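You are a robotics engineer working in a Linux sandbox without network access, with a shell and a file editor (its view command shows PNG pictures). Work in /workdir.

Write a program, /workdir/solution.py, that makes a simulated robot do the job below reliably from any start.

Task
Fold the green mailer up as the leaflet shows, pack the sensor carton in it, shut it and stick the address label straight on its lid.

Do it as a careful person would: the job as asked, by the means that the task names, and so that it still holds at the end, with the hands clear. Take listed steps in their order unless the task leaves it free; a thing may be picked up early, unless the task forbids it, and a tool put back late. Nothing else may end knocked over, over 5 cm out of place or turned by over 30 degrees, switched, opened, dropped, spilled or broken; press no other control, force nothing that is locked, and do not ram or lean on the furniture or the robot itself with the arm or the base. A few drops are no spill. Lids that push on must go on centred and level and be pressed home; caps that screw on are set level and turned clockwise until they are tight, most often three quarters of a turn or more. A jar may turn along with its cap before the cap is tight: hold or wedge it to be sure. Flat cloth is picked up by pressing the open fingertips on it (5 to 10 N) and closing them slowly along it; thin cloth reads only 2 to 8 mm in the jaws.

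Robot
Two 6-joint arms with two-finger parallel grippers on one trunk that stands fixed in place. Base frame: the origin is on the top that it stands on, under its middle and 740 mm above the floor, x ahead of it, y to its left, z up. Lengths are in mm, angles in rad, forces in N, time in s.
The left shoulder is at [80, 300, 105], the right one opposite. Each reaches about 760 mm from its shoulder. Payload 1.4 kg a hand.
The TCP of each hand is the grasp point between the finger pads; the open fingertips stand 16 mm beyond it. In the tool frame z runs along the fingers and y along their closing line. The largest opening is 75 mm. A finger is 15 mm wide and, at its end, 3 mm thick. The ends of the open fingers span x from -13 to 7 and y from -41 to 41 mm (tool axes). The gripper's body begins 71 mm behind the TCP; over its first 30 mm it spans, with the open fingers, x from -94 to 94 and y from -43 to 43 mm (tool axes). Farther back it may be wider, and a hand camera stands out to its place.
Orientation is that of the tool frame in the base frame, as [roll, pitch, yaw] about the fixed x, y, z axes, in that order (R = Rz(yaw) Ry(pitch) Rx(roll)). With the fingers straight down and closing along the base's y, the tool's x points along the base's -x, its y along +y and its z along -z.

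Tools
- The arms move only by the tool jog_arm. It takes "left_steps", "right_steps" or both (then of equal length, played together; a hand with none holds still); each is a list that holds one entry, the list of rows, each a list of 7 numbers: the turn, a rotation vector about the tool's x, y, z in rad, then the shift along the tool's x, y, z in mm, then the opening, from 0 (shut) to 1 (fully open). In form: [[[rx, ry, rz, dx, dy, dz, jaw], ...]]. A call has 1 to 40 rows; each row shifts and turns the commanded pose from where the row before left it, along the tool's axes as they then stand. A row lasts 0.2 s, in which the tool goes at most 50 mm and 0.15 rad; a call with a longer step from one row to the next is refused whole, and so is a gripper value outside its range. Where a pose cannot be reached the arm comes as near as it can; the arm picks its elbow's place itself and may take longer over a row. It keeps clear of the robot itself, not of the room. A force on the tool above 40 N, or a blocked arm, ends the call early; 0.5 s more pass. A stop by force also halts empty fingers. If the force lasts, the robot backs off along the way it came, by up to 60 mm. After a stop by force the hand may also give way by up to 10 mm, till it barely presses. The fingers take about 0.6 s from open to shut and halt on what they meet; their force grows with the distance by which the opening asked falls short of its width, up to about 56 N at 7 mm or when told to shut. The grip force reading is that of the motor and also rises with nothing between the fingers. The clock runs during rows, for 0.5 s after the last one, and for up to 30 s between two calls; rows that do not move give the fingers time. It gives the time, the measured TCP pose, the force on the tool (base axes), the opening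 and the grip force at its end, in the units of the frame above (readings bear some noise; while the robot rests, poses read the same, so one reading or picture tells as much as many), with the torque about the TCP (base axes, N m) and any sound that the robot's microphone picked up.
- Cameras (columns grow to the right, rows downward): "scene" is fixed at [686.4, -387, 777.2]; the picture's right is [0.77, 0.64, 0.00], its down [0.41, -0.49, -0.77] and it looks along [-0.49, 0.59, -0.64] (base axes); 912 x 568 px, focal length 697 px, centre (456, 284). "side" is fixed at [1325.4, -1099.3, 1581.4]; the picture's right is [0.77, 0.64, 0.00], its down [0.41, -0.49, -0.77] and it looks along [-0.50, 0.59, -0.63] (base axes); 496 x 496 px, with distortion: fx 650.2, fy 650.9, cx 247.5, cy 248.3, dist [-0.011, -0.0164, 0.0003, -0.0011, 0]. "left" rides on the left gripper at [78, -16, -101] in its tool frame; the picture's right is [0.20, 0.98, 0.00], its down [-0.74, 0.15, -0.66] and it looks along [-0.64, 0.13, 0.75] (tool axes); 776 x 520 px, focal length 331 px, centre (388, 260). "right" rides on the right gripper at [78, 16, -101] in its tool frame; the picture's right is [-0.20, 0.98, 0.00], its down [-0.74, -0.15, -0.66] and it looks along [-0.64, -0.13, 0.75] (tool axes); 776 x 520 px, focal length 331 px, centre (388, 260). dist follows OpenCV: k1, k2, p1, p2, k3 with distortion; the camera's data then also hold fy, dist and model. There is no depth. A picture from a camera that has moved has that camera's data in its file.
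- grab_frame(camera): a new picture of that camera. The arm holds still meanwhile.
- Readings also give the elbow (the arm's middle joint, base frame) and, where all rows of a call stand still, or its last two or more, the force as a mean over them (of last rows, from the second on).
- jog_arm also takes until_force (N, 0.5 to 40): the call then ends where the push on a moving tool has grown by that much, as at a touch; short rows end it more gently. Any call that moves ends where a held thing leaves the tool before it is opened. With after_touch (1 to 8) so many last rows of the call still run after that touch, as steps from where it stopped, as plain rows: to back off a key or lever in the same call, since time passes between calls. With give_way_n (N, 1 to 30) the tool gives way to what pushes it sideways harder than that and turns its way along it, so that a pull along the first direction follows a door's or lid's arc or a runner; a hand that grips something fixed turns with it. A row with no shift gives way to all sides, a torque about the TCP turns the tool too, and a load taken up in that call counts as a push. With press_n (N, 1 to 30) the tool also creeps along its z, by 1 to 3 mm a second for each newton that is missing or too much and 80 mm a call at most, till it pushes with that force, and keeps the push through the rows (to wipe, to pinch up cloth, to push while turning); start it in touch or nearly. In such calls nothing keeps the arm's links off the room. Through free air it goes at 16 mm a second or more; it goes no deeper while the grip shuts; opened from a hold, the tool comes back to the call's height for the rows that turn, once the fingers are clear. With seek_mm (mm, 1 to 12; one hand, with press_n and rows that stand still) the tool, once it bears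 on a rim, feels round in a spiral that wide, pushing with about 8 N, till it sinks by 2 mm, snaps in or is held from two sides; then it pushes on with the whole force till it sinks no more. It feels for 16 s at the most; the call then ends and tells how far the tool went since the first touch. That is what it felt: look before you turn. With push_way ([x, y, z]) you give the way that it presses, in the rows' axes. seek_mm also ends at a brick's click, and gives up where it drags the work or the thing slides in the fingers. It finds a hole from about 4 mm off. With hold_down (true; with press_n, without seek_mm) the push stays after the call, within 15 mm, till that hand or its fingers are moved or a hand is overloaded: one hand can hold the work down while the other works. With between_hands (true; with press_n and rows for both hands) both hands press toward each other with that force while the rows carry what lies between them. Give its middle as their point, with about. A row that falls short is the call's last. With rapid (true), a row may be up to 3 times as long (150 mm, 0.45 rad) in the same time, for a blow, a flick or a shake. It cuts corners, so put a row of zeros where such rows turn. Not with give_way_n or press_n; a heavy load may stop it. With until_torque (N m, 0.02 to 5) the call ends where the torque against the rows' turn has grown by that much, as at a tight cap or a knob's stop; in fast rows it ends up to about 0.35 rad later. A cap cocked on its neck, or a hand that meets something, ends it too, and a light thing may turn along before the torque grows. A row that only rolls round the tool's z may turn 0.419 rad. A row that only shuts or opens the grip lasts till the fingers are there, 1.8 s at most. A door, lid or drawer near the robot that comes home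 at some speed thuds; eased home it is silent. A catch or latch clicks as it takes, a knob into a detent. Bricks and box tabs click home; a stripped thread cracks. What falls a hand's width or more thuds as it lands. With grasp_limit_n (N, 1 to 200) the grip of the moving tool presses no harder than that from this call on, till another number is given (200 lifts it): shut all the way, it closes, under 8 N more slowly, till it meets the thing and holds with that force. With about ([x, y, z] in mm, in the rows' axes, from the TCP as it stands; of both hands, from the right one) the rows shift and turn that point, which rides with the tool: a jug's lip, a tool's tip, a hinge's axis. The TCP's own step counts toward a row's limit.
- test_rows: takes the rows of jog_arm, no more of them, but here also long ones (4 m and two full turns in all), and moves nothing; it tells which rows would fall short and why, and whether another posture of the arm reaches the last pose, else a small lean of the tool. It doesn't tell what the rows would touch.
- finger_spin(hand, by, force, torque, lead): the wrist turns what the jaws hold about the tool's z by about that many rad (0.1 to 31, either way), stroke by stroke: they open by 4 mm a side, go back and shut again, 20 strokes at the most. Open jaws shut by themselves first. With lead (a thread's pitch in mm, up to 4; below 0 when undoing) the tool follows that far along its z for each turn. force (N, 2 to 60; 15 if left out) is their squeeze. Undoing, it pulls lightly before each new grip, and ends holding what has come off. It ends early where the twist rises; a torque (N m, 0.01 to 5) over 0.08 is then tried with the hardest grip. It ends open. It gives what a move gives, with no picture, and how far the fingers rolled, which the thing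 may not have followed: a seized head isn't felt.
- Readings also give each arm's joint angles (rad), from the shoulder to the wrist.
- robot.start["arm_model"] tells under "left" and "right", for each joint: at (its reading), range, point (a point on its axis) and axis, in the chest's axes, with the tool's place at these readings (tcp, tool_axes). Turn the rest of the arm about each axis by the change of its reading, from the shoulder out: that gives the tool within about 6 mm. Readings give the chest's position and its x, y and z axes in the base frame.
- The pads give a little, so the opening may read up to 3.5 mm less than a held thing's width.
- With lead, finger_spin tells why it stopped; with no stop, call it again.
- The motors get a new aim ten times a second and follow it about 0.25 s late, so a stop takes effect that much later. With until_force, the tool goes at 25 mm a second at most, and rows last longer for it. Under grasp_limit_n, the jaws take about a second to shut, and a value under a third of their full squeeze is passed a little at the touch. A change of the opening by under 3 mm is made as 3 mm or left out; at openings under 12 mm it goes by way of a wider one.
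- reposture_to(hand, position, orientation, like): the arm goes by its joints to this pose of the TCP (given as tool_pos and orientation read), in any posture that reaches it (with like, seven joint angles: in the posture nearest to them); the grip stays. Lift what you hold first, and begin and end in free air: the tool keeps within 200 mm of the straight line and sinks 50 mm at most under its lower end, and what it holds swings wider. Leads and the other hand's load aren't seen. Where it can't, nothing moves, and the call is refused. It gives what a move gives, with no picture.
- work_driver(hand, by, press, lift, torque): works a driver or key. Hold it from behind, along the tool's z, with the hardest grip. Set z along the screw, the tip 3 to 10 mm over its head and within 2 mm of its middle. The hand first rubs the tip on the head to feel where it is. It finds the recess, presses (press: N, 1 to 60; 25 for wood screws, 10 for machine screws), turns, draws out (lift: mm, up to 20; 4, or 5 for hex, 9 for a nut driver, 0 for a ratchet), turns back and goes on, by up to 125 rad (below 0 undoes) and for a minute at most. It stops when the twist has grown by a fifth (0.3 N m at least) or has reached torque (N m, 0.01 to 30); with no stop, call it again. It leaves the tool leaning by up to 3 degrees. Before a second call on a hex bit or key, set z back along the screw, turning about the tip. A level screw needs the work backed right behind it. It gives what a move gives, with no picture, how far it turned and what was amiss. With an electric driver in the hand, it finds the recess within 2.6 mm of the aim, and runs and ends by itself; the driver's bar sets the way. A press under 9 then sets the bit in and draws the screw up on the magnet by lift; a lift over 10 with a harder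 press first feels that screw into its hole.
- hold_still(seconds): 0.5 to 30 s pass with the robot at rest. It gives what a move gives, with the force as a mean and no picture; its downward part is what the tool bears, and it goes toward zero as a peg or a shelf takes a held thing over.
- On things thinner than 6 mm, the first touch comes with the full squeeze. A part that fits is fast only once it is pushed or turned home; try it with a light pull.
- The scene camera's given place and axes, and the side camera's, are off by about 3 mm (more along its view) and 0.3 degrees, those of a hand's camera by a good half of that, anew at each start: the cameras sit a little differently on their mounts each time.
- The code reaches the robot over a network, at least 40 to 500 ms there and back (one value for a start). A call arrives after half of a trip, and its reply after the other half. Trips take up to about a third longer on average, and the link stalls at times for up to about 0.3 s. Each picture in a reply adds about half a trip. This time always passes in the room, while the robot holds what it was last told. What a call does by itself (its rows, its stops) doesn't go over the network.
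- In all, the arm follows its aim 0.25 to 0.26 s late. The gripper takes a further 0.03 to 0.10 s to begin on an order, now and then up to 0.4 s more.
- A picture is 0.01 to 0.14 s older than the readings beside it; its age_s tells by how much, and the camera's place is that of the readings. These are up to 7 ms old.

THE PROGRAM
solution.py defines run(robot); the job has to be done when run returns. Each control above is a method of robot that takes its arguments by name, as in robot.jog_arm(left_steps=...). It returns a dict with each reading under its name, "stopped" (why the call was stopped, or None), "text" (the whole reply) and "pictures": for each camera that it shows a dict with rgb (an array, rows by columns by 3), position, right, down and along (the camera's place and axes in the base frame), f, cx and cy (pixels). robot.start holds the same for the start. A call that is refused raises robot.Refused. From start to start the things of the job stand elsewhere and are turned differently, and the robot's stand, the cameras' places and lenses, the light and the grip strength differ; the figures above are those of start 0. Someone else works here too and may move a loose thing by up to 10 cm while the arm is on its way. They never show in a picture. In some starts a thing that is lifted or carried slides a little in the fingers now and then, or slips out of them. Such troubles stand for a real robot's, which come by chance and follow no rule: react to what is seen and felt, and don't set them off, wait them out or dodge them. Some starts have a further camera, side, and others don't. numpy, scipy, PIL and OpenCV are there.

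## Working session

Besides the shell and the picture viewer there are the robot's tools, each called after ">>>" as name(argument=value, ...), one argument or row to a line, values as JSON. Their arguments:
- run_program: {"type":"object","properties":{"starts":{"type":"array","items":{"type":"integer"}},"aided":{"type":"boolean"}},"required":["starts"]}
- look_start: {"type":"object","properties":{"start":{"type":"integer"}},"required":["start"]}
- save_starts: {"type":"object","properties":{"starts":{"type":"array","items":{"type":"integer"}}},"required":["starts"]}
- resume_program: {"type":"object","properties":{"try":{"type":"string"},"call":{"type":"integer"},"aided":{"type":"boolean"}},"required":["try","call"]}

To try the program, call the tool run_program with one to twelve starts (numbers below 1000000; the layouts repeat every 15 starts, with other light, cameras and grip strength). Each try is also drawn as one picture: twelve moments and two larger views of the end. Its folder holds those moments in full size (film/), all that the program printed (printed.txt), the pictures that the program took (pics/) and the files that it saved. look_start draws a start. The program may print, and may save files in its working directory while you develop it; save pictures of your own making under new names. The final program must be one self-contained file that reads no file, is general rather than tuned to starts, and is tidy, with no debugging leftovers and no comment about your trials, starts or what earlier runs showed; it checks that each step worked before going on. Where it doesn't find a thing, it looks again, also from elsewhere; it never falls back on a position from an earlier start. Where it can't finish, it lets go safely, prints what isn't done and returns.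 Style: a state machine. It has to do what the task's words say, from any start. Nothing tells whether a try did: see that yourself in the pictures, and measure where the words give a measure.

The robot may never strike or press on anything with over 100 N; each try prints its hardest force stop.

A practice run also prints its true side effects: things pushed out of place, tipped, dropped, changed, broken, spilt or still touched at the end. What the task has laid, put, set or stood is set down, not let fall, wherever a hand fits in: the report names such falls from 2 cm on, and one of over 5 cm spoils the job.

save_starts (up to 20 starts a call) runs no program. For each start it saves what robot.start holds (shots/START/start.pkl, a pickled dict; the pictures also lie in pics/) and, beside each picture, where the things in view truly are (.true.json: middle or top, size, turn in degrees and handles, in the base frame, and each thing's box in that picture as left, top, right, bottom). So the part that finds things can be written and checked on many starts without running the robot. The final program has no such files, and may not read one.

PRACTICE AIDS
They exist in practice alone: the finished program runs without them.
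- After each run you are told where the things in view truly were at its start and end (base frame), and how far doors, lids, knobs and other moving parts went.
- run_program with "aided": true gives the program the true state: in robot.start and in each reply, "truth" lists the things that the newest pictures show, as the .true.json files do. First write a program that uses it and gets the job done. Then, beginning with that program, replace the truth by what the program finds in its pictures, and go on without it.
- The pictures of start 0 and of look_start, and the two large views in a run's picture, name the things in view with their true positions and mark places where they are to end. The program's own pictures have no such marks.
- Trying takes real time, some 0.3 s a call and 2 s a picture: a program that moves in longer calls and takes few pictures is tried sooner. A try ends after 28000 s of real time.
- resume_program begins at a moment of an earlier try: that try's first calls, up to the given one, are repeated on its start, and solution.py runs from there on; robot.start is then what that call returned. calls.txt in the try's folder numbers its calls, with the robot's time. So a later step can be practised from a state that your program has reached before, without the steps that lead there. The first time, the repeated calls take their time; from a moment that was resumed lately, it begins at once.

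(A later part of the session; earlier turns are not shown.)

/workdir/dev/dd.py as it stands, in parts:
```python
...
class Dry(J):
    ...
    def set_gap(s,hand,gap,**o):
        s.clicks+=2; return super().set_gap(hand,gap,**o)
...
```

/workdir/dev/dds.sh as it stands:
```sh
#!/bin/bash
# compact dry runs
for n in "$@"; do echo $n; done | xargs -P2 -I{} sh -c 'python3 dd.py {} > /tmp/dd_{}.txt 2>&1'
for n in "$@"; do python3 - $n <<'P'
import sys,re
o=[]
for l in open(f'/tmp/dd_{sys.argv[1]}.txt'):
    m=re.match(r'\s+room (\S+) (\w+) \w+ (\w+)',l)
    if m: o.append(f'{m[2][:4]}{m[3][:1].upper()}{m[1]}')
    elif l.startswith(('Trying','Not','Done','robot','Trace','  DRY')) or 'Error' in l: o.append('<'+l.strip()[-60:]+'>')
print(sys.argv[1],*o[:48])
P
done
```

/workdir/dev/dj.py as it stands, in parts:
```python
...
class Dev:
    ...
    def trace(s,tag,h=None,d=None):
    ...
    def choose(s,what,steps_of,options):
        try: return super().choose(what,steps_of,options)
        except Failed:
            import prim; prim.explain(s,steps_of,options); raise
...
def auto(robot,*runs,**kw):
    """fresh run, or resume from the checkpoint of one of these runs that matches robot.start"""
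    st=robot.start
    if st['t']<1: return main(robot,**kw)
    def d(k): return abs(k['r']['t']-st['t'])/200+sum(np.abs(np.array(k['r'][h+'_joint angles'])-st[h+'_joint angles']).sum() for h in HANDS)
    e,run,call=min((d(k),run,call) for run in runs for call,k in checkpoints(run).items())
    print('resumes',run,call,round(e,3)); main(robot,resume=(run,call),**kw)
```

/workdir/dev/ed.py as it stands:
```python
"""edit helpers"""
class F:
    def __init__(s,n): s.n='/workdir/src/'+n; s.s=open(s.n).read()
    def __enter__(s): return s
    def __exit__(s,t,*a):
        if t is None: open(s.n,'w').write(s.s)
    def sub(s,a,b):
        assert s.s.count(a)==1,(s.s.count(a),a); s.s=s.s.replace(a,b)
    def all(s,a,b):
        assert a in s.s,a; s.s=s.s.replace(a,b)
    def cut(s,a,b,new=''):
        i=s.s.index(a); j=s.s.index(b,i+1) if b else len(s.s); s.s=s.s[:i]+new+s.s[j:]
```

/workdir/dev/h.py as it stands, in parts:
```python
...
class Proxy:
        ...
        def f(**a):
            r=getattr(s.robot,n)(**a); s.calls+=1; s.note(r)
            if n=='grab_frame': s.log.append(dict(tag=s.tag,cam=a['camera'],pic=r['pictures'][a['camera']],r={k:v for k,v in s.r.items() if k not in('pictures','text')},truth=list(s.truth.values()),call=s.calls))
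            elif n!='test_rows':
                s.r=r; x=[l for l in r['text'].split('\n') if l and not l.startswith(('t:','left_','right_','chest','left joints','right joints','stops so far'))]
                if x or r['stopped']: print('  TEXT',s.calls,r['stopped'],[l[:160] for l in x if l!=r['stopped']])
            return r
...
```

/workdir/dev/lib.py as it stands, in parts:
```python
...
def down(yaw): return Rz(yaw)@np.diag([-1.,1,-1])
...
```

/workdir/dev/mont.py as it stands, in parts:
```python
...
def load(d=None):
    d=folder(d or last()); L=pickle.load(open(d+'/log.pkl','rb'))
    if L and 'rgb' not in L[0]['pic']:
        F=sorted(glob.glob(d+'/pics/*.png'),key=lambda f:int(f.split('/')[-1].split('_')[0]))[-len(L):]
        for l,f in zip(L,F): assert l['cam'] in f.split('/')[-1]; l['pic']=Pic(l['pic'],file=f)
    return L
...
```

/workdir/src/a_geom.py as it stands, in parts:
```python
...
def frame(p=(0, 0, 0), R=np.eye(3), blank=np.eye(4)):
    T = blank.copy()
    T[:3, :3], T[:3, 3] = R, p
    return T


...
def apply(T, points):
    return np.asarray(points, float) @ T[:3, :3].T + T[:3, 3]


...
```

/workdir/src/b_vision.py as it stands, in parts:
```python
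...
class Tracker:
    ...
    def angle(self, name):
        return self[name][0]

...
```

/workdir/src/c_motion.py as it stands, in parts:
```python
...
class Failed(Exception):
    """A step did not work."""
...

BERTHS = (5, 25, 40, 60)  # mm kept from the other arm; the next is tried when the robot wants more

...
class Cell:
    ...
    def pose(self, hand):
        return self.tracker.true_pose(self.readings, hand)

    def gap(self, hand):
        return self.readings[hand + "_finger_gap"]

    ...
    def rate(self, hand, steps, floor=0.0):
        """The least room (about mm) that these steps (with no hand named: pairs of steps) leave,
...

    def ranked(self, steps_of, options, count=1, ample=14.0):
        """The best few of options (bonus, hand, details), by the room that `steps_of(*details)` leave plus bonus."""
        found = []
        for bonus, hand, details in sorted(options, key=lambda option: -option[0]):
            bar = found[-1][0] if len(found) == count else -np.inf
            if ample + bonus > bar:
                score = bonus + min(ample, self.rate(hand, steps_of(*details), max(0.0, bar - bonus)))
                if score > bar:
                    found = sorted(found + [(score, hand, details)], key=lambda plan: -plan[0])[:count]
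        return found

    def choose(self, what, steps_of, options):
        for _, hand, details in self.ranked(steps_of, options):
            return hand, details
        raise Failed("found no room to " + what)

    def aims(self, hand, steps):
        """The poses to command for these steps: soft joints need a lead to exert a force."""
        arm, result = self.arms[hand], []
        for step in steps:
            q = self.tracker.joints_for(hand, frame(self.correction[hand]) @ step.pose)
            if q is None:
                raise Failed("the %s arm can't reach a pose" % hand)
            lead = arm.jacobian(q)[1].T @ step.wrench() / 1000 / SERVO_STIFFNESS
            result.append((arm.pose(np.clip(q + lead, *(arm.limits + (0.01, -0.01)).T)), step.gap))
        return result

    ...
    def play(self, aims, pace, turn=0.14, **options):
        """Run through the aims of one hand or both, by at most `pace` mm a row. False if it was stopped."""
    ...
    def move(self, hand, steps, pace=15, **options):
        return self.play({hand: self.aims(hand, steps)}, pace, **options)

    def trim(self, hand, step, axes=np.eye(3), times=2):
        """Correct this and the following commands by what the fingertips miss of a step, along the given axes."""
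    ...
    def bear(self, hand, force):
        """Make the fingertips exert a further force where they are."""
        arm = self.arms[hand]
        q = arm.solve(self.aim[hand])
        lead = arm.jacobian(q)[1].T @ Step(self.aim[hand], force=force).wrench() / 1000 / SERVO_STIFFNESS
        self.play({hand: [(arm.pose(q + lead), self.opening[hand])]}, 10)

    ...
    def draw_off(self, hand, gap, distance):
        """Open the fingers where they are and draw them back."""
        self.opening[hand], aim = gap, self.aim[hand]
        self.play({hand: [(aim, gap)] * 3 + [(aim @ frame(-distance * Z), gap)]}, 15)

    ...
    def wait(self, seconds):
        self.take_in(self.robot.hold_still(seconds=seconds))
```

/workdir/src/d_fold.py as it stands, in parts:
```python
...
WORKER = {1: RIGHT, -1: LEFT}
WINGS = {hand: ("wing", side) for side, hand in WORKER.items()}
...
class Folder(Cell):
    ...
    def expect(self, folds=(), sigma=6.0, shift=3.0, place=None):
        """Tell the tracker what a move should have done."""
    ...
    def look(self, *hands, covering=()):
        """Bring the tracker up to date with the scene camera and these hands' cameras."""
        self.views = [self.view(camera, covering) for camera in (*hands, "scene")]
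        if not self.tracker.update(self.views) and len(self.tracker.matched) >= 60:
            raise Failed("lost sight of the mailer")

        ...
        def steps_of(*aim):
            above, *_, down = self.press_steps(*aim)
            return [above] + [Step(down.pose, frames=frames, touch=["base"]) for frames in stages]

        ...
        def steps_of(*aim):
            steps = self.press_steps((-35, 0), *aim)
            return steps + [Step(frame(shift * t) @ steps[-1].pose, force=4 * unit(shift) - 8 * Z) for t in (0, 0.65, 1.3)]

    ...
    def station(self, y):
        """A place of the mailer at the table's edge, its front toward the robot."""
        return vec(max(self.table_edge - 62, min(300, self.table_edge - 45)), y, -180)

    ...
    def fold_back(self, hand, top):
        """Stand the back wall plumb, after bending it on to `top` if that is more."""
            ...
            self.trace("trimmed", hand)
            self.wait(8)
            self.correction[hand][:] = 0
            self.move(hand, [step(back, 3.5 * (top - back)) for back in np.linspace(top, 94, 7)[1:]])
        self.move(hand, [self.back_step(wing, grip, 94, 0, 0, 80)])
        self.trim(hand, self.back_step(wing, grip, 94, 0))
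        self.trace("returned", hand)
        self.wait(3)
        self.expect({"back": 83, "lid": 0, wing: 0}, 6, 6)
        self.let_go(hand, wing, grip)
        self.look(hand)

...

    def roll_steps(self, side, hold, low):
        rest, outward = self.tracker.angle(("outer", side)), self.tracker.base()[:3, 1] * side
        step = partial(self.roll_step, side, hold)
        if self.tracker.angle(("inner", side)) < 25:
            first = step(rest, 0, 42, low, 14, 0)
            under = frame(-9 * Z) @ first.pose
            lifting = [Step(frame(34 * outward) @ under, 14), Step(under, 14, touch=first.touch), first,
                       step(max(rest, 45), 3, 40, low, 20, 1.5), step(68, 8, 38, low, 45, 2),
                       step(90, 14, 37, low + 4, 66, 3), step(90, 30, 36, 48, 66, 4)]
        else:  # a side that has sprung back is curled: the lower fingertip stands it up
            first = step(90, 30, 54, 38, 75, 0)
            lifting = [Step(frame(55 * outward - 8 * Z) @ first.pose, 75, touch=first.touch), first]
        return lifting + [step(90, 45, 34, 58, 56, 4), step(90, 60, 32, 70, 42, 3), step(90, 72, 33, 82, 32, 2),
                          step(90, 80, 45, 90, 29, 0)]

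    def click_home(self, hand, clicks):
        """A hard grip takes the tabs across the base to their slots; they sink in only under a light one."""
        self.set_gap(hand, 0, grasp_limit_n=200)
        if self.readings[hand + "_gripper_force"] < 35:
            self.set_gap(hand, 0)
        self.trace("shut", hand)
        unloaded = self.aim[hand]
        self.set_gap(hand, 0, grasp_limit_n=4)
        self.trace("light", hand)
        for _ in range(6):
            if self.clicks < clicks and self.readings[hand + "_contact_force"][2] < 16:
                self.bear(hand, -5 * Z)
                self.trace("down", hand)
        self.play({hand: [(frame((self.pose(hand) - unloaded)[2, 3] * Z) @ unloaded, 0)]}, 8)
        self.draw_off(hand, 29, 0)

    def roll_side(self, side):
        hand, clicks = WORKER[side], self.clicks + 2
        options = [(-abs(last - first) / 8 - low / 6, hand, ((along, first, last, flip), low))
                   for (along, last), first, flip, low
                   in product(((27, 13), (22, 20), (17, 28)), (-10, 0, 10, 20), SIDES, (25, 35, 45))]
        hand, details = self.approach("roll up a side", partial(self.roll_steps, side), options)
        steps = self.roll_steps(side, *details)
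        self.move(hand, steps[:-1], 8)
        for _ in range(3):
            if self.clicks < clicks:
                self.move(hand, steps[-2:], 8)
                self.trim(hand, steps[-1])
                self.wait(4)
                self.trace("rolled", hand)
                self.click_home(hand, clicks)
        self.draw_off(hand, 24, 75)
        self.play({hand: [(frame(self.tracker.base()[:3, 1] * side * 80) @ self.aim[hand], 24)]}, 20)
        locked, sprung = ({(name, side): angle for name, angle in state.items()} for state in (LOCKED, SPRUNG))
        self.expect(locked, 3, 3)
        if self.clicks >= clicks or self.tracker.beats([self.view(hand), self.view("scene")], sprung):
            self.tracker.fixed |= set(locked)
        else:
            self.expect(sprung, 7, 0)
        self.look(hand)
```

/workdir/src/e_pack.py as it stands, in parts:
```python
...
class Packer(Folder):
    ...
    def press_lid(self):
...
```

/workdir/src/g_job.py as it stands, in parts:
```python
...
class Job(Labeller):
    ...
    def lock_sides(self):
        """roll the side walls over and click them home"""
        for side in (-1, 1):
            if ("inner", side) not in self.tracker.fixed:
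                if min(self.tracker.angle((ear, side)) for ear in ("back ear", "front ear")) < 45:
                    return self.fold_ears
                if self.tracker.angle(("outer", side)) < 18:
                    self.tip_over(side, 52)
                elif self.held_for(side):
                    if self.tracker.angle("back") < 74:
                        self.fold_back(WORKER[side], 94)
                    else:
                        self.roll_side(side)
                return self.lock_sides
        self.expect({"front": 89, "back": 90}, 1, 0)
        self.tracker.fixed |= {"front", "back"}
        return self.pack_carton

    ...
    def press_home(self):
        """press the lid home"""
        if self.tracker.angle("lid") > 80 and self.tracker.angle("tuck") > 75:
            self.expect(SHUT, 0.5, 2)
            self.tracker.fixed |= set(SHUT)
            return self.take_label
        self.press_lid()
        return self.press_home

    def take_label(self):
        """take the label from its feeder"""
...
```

```bash
cd /workdir/dev; export OMP_NUM_THREADS=1; cat > t72.py <<'E'
import pickle,glob,numpy as np
for d in sorted(glob.glob('/workdir/runs/05[5-9]_start*')+glob.glob('/workdir/runs/06[01]_start*')):
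    try: L=pickle.load(open(d+'/log.pkl','rb'))
    except Exception: continue
    out=[]
    for name,lim in (('sensor carton',9999),('address label',9999),('green mailer',48)):
        last=None; n=0
        for l in L:
            t=[q for q in l['truth'] if q['name']==name]
            if not t or l['call']>lim: continue
            c=np.array(t[0]['centre'])
            if last is not None and np.linalg.norm(c-last)>6 and n<2: out.append(f"{name.split()[1][:4]}@{l['call']}:{(c-last).round().astype(int).tolist()}".replace(' ','')); n+=1
            last=c
    print(d.split('/')[-1],*out)
E
python3 t72.py; cat ../src/e_pack.py
```

```text
055_start0
055_start2
055_start6
056_start0
056_start1 mail@34:[98,8,0] mail@48:[-8,-2,0]
057_start0
057_start1 mail@34:[98,7,0]
057_start2 mail@33:[39,-5,0] mail@48:[-10,5,0]
057_start6
058_start0 cart@385:[200,126,77] cart@392:[12,2,-74]
059_start1 cart@364:[181,127,80] cart@371:[12,0,-77] labe@461:[210,-609,33] labe@467:[-21,110,9] mail@34:[97,9,0]
059_start2 cart@360:[180,88,79] cart@367:[12,-1,-76] mail@33:[40,-5,0] mail@48:[-10,6,0]
059_start3 cart@416:[192,111,77] cart@423:[16,2,-74] labe@499:[232,-608,33] labe@505:[-31,133,-15]
059_start6 mail@46:[115,-4,0]
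060_start0 mail@40:[86,-4,0]
060_start1 mail@34:[96,8,0]
060_start11 mail@34:[53,5,0] mail@48:[-7,-3,0]
060_start2 mail@32:[43,-3,0] mail@47:[-12,5,0]
060_start3 cart@351:[194,111,79] cart@357:[16,1,-76] labe@432:[236,-621,31] labe@448:[4,6,-46] mail@40:[114,-7,0]
060_start4 cart@360:[207,115,82] cart@366:[14,-3,-79] labe@440:[229,-621,34] labe@456:[6,8,-49] mail@35:[100,3,0]
060_start5 mail@48:[-12,-1,0]
060_start6 cart@397:[192,138,79] cart@403:[16,-8,-76] labe@476:[221,-608,32] labe@491:[7,3,-47] mail@47:[108,-4,0]
060_start7 cart@359:[194,135,82] cart@366:[14,-4,-79] labe@442:[217,-603,35] labe@458:[9,8,-51] mail@44:[67,-2,0]
060_start8 cart@368:[204,123,79] cart@375:[15,-2,-76] labe@446:[211,-615,34] labe@463:[6,4,-49]
061_start100 mail@46:[30,-2,0]
061_start101 cart@547:[-15,-3,0] mail@40:[56,4,0]
061_start102 mail@40:[40,-3,0]
061_start103 mail@35:[52,-1,0] mail@48:[-8,3,0]
061_start104 mail@46:[73,-6,0]
061_start105 mail@45:[460,34,-740]
061_start106 cart@355:[187,121,81] cart@362:[16,1,-78] labe@434:[225,-612,32] labe@450:[-9,7,-48] mail@34:[113,8,0] mail@48:[-6,-1,0]
061_start107 mail@44:[47,-5,0]
061_start110
061_start99 mail@45:[89,-3,0]
from d_fold import *


# ---------------------------------------------------------------- packing and shutting

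STOP = 27     # degrees: the lid, when a half-bent wing stands on its side wall
FOLDED = 150  # degrees: the tuck flap, pinched onto the lid
LEAN = 45     # degrees between the fingers and the wing that they lead down
SHUT = {"lid": 91, "tuck": 89, **{wing: 89 for wing in WINGS.values()}}


class Packer(Folder):
    """Ways to pack the carton and to shut the lid over it."""

    def note_carton(self, place):
        self.carton = place
        self.things["carton"] = apply(level(place), block(CARTON_CORNERS[0], CARTON_CORNERS[-1]))

    def carton_steps(self, lean, flip, turn, tilt, shift, slip=0.0):
        """The carton goes in tilted, so that the hand keeps off the open lid."""
        hold = placed((0, 0, 19), attitude(vec(sin(lean), 0, -cos(lean)), flip * X), TIP)
        goal = self.tracker.base() @ frame((shift, 0, CARD + CARTON[1] / 2 * sin(tilt)), rot(Y, tilt) @ rot(Z, turn))
        start, end = level(self.carton) @ hold, goal @ frame(-slip * X) @ hold
        lifted, over = frame(78 * Z) @ start, frame(goal[:3, 2] * 74) @ end
        touch = ["carton", "base"]
        return [Step(frame(55 * Z) @ start, 75), Step(start, 75, touch=touch),
                *(Step(blend(lifted, over, t), CARTON[1], touch=touch) for t in np.linspace(0, 1, 6)),
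                Step(end, CARTON[1] + 5, frames=self.posed({"lid": -14}), touch=touch)]

    def carry(self, hand, steps, pace):
        self.move(hand, [Step(step.pose) for step in steps], pace)
        if not 47 < self.gap(hand) < 62:
            raise Failed("the carton is not in the fingers")

    def pack(self):
        options = [(-abs(lean) / 10 - abs(tilt - 9) / 2, hand, (lean, flip, turn, tilt, shift))
                   for hand, lean, flip, turn, tilt, shift
                   in product(HANDS, (0, 15, -15), SIDES, (90, -90), (5, 8, 11), (-8, -4, 0, 4))]
        hand, details = self.approach("pack the carton", self.carton_steps, options)
        self.tracker.hide_robot(self.views[0])
        place, sure = fit_carton(self.views[0], level, [self.carton])
        if not sure or np.abs(place - self.carton).max() > 20:
            raise Failed("the carton is not where it was")
        self.note_carton(place)
        steps = self.carton_steps(*details)
        self.move(hand, steps[:1])
        self.trim(hand, steps[0])
        self.move(hand, steps[1:2], 12)
        self.set_gap(hand, 0, grasp_limit_n=30)
        self.trace("gripped", hand)
        del self.things["carton"]
        try:
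            self.carry(hand, steps[2:-1], 20)
            held = self.pose(hand) @ inv(steps[1].pose) @ level(place)
            self.look(hand, covering=[apply(held, CARTON_CORNERS * 1.2)])
            self.tracker.hide_robot(self.views[0])
            slip, sure = fit_carton(self.views[0], lambda n: held @ frame((n[0], 0, n[1] / 2), rot(Y, n[2] / 2)),
                                    [np.zeros(3)])
            self.trace("over", hand, (slip, sure))
            *_, over, down = self.carton_steps(*details, slip[0] * sure)
            self.carry(hand, [over], 10)
            self.trim(hand, over)
            self.carry(hand, [down], 10)
            self.trace("down", hand)
            if self.pose(hand)[2, 3] > down.pose[2, 3] + 22:
                raise Failed("the carton caught on a wall")
        except Failed:
            if self.gap(hand) > 20:
                self.move(hand, [Step(step.pose) for step in steps[-2:0:-1]])
                self.draw_off(hand, 75, 55)
            raise
        self.draw_off(hand, CARTON[1] + 6, 70)
        self.riders["carton"] = apply(level(vec(0, 0, 90), CARD), CARTON_CORNERS)
        self.expect(shift=4)
        self.look(hand)

    # The flaps of the lid spring back too far to enter by themselves. The first hand bends its wing far over,
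    # so that it stays nearly square. The second leans the lid on its own half-bent wing while the first folds
    # the tuck flap onto the lid; then it bends that wing square, and both lead the lid down.

    def wing_step(self, hand, lean, folds, place=None, gap=0.0, back=0.0, push=0.0):
        wing, frames = WINGS[hand], self.posed(folds, place)
        step = self.grip_step(wing, ((-192, wing[1] * 110), wing[1] * lean, wing[1]), frames, gap, force=-push * Z)
        step.pose = step.pose @ frame(-back * Z)
        step.point = apply(inv(step.pose), apply(frames["lid"], (-188, wing[1] * 77, 0)))
        return step

    def wing_phases(self, first, turn):
        """Runs of steps for both hands, each with the seconds to wait after it.

        The mailer is swung aside by `turn` while the first wing is bent farthest.
        """
        second, side, start = opposite(first), WINGS[first][1], self.tracker["base"].copy()
        rests, goal = [self.tracker.angle(WINGS[hand]) for hand in (first, second)], self.station(-25 * side)

        def stage(angles, moved=1.0, swung=0.0, gaps=(0, 0), back=0.0, lean=25):
            folds = {"lid": 0, "tuck": -8, WINGS[first]: angles[0], WINGS[second]: angles[1]}
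            place = start + (goal - start) * moved + side * swung * turn * Z
            return paired({first: self.wing_step(first, 26, folds, place, gaps[0], back),
                           second: self.wing_step(second, lean, folds, place, gaps[1], back)})

        over = ((30, 0.2, 0), (60, 0.5, 0.1), (86, 0.8, 0.4), (112, 1, 0.7), (130, 1, 0.9), (144, 1, 1))
        return [([stage(rests, 0, 0, (24, 24), 40), stage(rests, 0, 0, (24, 24))], 0),
                ([stage(rests, 0)], 0),
                ([stage((max(angle, rests[0]), 0), moved, swung) for angle, moved, swung in over], 6),
                ([stage((115, 0), 1, 0.7), stage((95, 0), 1, 0.3), stage((84, 0))], 0),
                ([stage((84, 0), gaps=(0, 16), lean=lean) for lean in (25, 25, 25, LEAN)], 0),
                ([stage((84, 0), lean=LEAN)], 0),
                ([stage((84, angle), lean=LEAN) for angle in (25, 50, 70, 86)], 3),
                ([stage((84, angle), lean=LEAN) for angle in (66, 48)], 0)]

    def together(self, stages, pace, **options):
        if not self.play({hand: self.aims(hand, [stage[hand] for stage in stages]) for hand in HANDS}, pace, **options):
            raise Failed("the hands were stopped at the lid")
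        self.trace("together", LEFT)
        self.trace("", RIGHT)
        if any(stages[-1][hand].gap == 0 and not 1 < self.gap(hand) < 6 for hand in HANDS):
            raise Failed("a wing is not in the fingers")

    def crease_wings(self, first):
        """Ends with the second hand still gripping its wing."""
        def stages_of(turn):
            return [stage for stages, _ in self.wing_phases(first, turn) for stage in stages]

        _, details = self.choose("crease the wings", stages_of, [(-turn / 5, None, (turn,)) for turn in (22, 28, 34)])
        self.trace("wings", None, details)
        for hand in HANDS:
            self.arrive(hand, [stages_of(*details)[0][hand]])
        for stages, seconds in self.wing_phases(first, *details):
            self.together(stages, 12, grasp_limit_n=GRIP)
            if seconds:
                self.wait(seconds)
        self.draw_off(first, 20, 45)
        self.expect({"lid": 0, "tuck": 0, WINGS[first]: 82, WINGS[opposite(first)]: 48}, 5, 5,
                    self.station(-25 * WINGS[first][1]))

    def lean_lid(self, hand):
        self.move(hand, [self.wing_step(hand, LEAN, {"lid": lid, WINGS[hand]: 47}, push=8)
                         for lid in (0, 10, 20, STOP + 2)], 8)
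        self.trace("leans", hand)
        self.expect({"lid": STOP}, 3, 4)
        self.holding[hand] = self.aim[hand], 20
        self.look(opposite(hand))

    def straddle(self, aim, folds, reach, gap, push=0.0, down=0.0, tilt=None):
        """One fingertip is on the tuck flap, `reach` from its crease, and pushes it; the other is over the lid."""
        side, across, lean, flip = aim
        frames, slope = self.posed(folds), folds["lid"] + folds["tuck"]
        tilt = max(0, slope - folds["tuck"] / 2 - 92) if tilt is None else tilt
        R = self.tracker.base()[:3, :3] @ rot(Y, tilt)
        along, closing = R @ vec(0, -side * sin(lean), -cos(lean)), R @ (flip * X)
        front = TIP + flip * Y * (gap / 2 + np.interp(slope - tilt, (60, 120), (3, 0)))
        point = apply(frames["tuck"], (-225 - reach, side * across, 0)) + R @ Z * 6 * sin(lean)
        return Step(placed(point, np.array([cross(closing, along), closing, along]).T, front), gap,
                    push * frames["tuck"][:3, 2] - down * Z, front, frames=frames, touch=["lid", "tuck"])

    def pushing_tuck(self, aim, angle, push=0.0):
        return self.straddle(aim, {"lid": self.tracker.angle("lid"), "tuck": angle},
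                             np.interp(angle, (0, 90), (41, 37)), np.interp(angle, (70, 105), (56, 50)), push)

    def pinching_tuck(self, aim, folds, down):
        return self.straddle(aim, folds, 35, 70 * cos(folds["tuck"] / 2) + 4, down=down)

    def tuck_steps(self, *aim):
        rest, lid = self.tracker.angle("tuck"), self.tracker.angle("lid")
        steps = [self.pushing_tuck(aim, angle) for angle in (rest - 30, *np.linspace(rest, 105, 4))]
        steps[0].frames = self.posed()
        return steps + [self.pinching_tuck(aim, {"lid": lid, "tuck": angle}, 2) for angle in (125, FOLDED)]

    def fold_tuck(self, hand):
        """The fingertip follows the flap round, pushing the harder the less it gives; then the fingers pinch it."""
        side = WINGS[hand][1]
        options = [(lean + across, hand, (side, across, lean, side)) for across, lean in product((25, 32), (43, 47))]
        _, aim = self.approach("fold the tuck flap", self.tuck_steps, options)
        steps = self.tuck_steps(*aim)
        self.trim(hand, steps[0])
        crease = frame((225, 0, -CARD / 2)) @ inv(self.posed()["lid"])
        angle, push = self.tracker.angle("tuck"), 2.0
        for _ in range(24):
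            step = self.pushing_tuck(aim, angle + 12, push)
            self.move(hand, [step], 8, grasp_limit_n=GRIP)
            along, _, out = apply(crease @ self.pose(hand), step.point)
            gained = np.degrees(np.arctan2(out, -along)) + 5 - angle
            angle += max(0, gained)
            push = np.clip(push + (11 - gained) / 8, 1, 12)
            self.trace("tuck %.0f r %.0f f %.1f" % (angle, np.hypot(along, out), push), hand)
            if angle > 102:
                break
        else:
            raise Failed("the tuck flap did not give")
        steps[-2].force = step.force / 2
        self.move(hand, steps[-2:], 8)
        self.trace("pinched", hand)
        self.expect({"tuck": FOLDED}, 6, 2)
        return aim

    def lowering_stages(self, first, aim):
        second = opposite(first)

        def stage(lid, wing, down, push=0.0, gap=0.0, back=0.0):
            folds = {"lid": lid, "tuck": FOLDED, WINGS[second]: wing}
            return paired({first: self.pinching_tuck(aim, folds, down),
                           second: self.wing_step(second, LEAN, folds, None, gap, back, push)})

        return [stage(STOP, 47, 2, 2), stage(STOP, 62, 2, 1), stage(STOP, 78, 2, 1), stage(STOP, 93, 2, 1), stage(29, 93, 3, 1),
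                stage(31, 91, 5, 2), stage(37, 90, 5, 2), *(stage(37, 90, 5, 0, 16, back) for back in (0, 0, 0, 50))]

    def bearing_on_lid(self, aim, lid, tilt, gap, push):
        """The fingertip that was over the lid pushes it down; the other one is off the flap."""
        step = self.straddle(aim, {"lid": lid, "tuck": 100}, 35, gap, down=push, tilt=tilt)
        side, across, lean, flip = aim
        step.point = TIP - flip * Y * gap / 2
        point = apply(step.frames["lid"], (-190, side * across, 0)) + 6 * sin(lean) * Z
        step.pose = placed(point, step.pose[:3, :3], step.point)
        return step

    def shutting_steps(self, aim):
        """The pinch is eased as the lid sinks, which lets the flap out behind the front wall. Then the hand
        rocks back about the fingertip on the lid, and that presses it home."""
        return ([self.pinching_tuck(aim, {"lid": lid, "tuck": tuck}, push)
                 for lid, tuck, push in ((48, FOLDED, 5), (58, 146, 6), (66, 137, 6), (73, 124, 6))],
                [self.bearing_on_lid(aim, *stage) for stage in
                 ((74, 30, 39, 6), (75, 17, 44, 6), (78, 5, 50, 6), (84, 5, 52, 7), (92, 5, 54, 8))])

    def shut_lid(self, first, aim):
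        stages = self.lowering_stages(first, aim)
        del self.holding[opposite(first)]
        self.together(stages[:7], 8)
        self.together(stages[7:], 10)
        sinking, pressing = self.shutting_steps(aim)
        self.move(first, sinking, 6)
        self.trace("sunk", first)
        self.trim(first, sinking[-1], np.eye(3)[2:])
        self.trace("trimmed", first)
        self.move(first, pressing[:3], 5, turn=0.07)
        self.trace("rocked", first)
        self.move(first, pressing[3:], 5)
        self.trace("down", first)
        self.riders.clear()
        self.bear_and_leave(first, pressing[-1])

    def bear_and_leave(self, hand, step):
        self.bear(hand, -10 * Z)
        self.trace("pressed", hand)
        self.wait(8)
        self.correction[hand][:] = 0
        self.move(hand, [Step(frame(height * Z) @ step.pose, step.gap) for height in (8, 45)], 8)
        self.trace("off", hand)
        self.expect(SHUT, 3, 4)
        self.look(hand)

    def closing_steps(self, heading, pitch, roll):
        R, lid = self.tracker.base()[:3, :3] @ aimed(180 + heading, pitch, roll), self.tracker.angle("lid")
        steps = []
        for angle, push in [(lid - 15, 0), *((angle, 6) for angle in np.linspace(lid, 92, 4))]:
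            frames = self.posed({"lid": angle, "tuck": 90})
            steps.append(Step(self.touching("lid", (-205, 0), R, frames), force=-push * Z,
                              frames=self.posed({"lid": max(angle, lid)}), touch=["lid", "tuck"]))
        return steps

    def press_lid(self):
        options = [(pitch / 10 - heading / 10, hand, (WINGS[hand][1] * heading, pitch, WINGS[hand][1] * roll))
                   for hand, heading, pitch, roll in product(HANDS, (0, 30), (85, 70, 55), (180, 135, -135))]
        hand, details = self.approach("press the lid home", self.closing_steps, options)
        steps = self.closing_steps(*details)
        self.move(hand, steps, 6)
        self.trace("down", hand)
        self.bear_and_leave(hand, steps[-1])
```

```bash
cd /workdir/dev; export OMP_NUM_THREADS=1; cat > /tmp/e1.py <<'E'
from ed import *
with F('d_fold.py') as f:
    f.sub('def roll_steps(self, side, hold, low):','def roll_steps(self, side, hold, low, depth=45):')
    f.sub('step(90, 80, 45, 90, 29, 0)]','step(90, 80, depth, 90, 29, 0)]')
    f.cut('    def click_home(','    def roll_side(','''    def click_home(self, hand, squeeze):
        """A hard grip takes the tabs across the base to their slots; they sink in as a light one strokes down."""
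        self.set_gap(hand, 0, grasp_limit_n=200)
        if self.readings[hand + "_gripper_force"] < 35:
            self.set_gap(hand, 0)
        self.trace("shut", hand)
        unloaded = self.aim[hand]
        if self.gap(hand) < 13:
            self.set_gap(hand, 0, grasp_limit_n=squeeze)
            self.bear(hand, -(3 + squeeze) * Z)
            self.trace("light", hand)
            self.play({hand: [(frame((3 - apply(self.pose(hand), TIP)[2]) * Z) @ self.aim[hand], 0)]}, 2)
            self.trace("down", hand)
            self.play({hand: [(frame((self.pose(hand) - unloaded)[2, 3] * Z) @ unloaded, 0)]}, 8)
        self.draw_off(hand, 29, 0)

''')
    f.cut('''        steps = self.roll_steps(side, *details)
        self.move(hand, steps[:-1], 8)''','        self.draw_off(hand, 24, 75)','''        self.move(hand, self.roll_steps(side, *details), 8)
        for depth, squeeze in ((45, 4), (28, 4), (49, 9), (24, 14)):
            if self.clicks < clicks:
                step = self.roll_steps(side, *details, depth)[-1]
                self.move(hand, [step], 8)
                self.trim(hand, step)
                self.wait(2)
                self.trace("rolled", hand)
                self.click_home(hand, squeeze)
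''')
    f.sub('''        else:
            self.expect(sprung, 7, 0)
        self.look(hand)''','''            self.look(hand)
        else:
            self.expect(sprung, 7, 0)
            raise Failed("the tabs of a side did not go home")''')
    f.sub('self.expect({"back": 83, "lid": 0, wing: 0}, 6, 6)','self.expect({"back": 87, "lid": 0, wing: 0}, 6, 6)')
with F('g_job.py') as f:
    f.sub('''                    if self.tracker.angle("back") < 74:
                        self.fold_back(WORKER[side], 94)
                    else:
                        self.roll_side(side)
''','''                    if self.tracker.angle("back") < 86 and ("inner", -side) not in self.tracker.fixed:
                        self.fold_back(WORKER[side], 94)
                    self.roll_side(side)
''')
    f.sub('''        self.press_lid()
        return self.press_home''','''        self.press_lid()
        if self.tracker.angle("lid") <= 80:
            raise Failed("the lid sprang up again")
        return self.press_home''')
with F('e_pack.py') as f:
    f.sub('''            folds = {"lid": 0, "tuck": -8, WINGS[first]''','''            folds = {"lid": lid * (1 - moved), "tuck": -8, WINGS[first]''')
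    f.sub('''self.station(-25 * side)

        def stage(angles''','''self.station(-25 * side)
        lid = max(0, self.tracker.angle("lid"))

        def stage(angles''')
E
PYTHONPATH=. python3 /tmp/e1.py; cat > exp.py <<'E'
from dj import *
def run(robot): auto(robot,'061_start110')
E
sed -i 's/^EDGE=.*/EDGE={2:355,11:350}/' dd.py; time ./dds.sh 0 2 11 13
```

```text
0 slidB20 liftF10 dragM0 foldF3 holdB4 raisB16 takeM6 foldB11 takeM11 foldE6 foldE4 takeM9 foldE6 foldE3 tipM17 takeM11 rollA5 tipM15 takeM5 rollA6 packC1 creaW1 foldT6 takeL13 pinL10 presL14 <Done.> <robot s 651.6 cpu 26>
2 slidB13 liftF9 dragM16 foldF2 holdB4 raisB14 takeM5 foldB15 takeM7 foldE5 foldE3 takeM9 foldE5 foldE3 tipM14 takeM7 rollA5 tipM16 takeM1 rollA6 packC1 creaW1 foldT6 takeL14 pinL11 presL12 <Done.> <robot s 646.2 cpu 31>
11 slidB8 liftF10 liftF12 dragM7 foldF2 holdB4 raisB14 takeM5 foldB16 takeM7 foldE5 foldE3 takeM8 foldE2 foldE3 tipM13 takeM7 rollA5 tipM16 takeM1 rollA6 packC1 creaW1 foldT6 takeL14 pinL11 presL12 <Done.> <robot s 669.6 cpu 28>
13 slidB16 liftF7 dragM14 foldF3 holdB4 raisB16 takeM6 foldB11 takeM11 foldE6 foldE4 takeM9 foldE6 foldE3 tipM17 takeM11 rollA5 tipM15 takeM5 rollA6 packC0 creaW1 foldT6 takeL12 pinL10 presL14 <Done.> <robot s 657.8000000000001 cpu 24>
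real	0m55.867s
user	1m48.775s
sys	0m0.374s
```

```bash
cd /workdir/dev; export OMP_NUM_THREADS=1; cat > /tmp/e1.py <<'E'
from ed import *
with F('c_motion.py') as f:
    f.cut('    def ranked(','    def aims(','''    def choose(self, what, steps_of, options):
        """The best of options (bonus, hand, details), by the room that `steps_of(*details)` leave plus bonus."""
        for least in (0.0, -1.5):
            best, bar = None, -np.inf
            for bonus, hand, details in sorted(options, key=lambda option: -option[0]):
                if AMPLE + bonus > bar:
                    score = bonus + min(AMPLE, self.rate(hand, steps_of(*details), max(least, bar - bonus)))
                    if score > bar:
                        best, bar = (hand, details), score
            if best:
                return best
        raise Failed("found no room to " + what)

''')
    f.sub('BERTHS = (5','AMPLE = 14.0  # mm of room, beyond which more is no better\nBERTHS = (5')
E
PYTHONPATH=. python3 /tmp/e1.py; grep -n "ranked" ../src/*.py dd.py prim.py dj.py; mkdir -p ../bak/04; cp ../src/*.py ../bak/04/; ./dds.sh 4 6
```

```text
prim.py:21:        r=s.ranked(steps_of,options,1)
4 slidB9 liftF8 dragM13 foldF3 holdB4 raisB16 takeM6 foldB11 takeM11 foldE6 foldE4 takeM9 foldE6 foldE3 tipM17 takeM11 rollA5 tipM15 takeM5 rollA6 packC1 creaW1 foldT6 takeL13 pinL10 presL14 <Done.> <robot s 646.4000000000001 cpu 26>
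6 slidB14 liftF8 dragM10 foldF3 holdB4 raisB16 takeM6 foldB11 takeM11 foldE6 foldE4 takeM9 foldE6 foldE3 tipM17 takeM11 rollA5 tipM15 takeM5 rollA6 packC1 creaW1 foldT6 takeL13 pinL10 presL14 <Done.> <robot s 661.2 cpu 25>
```

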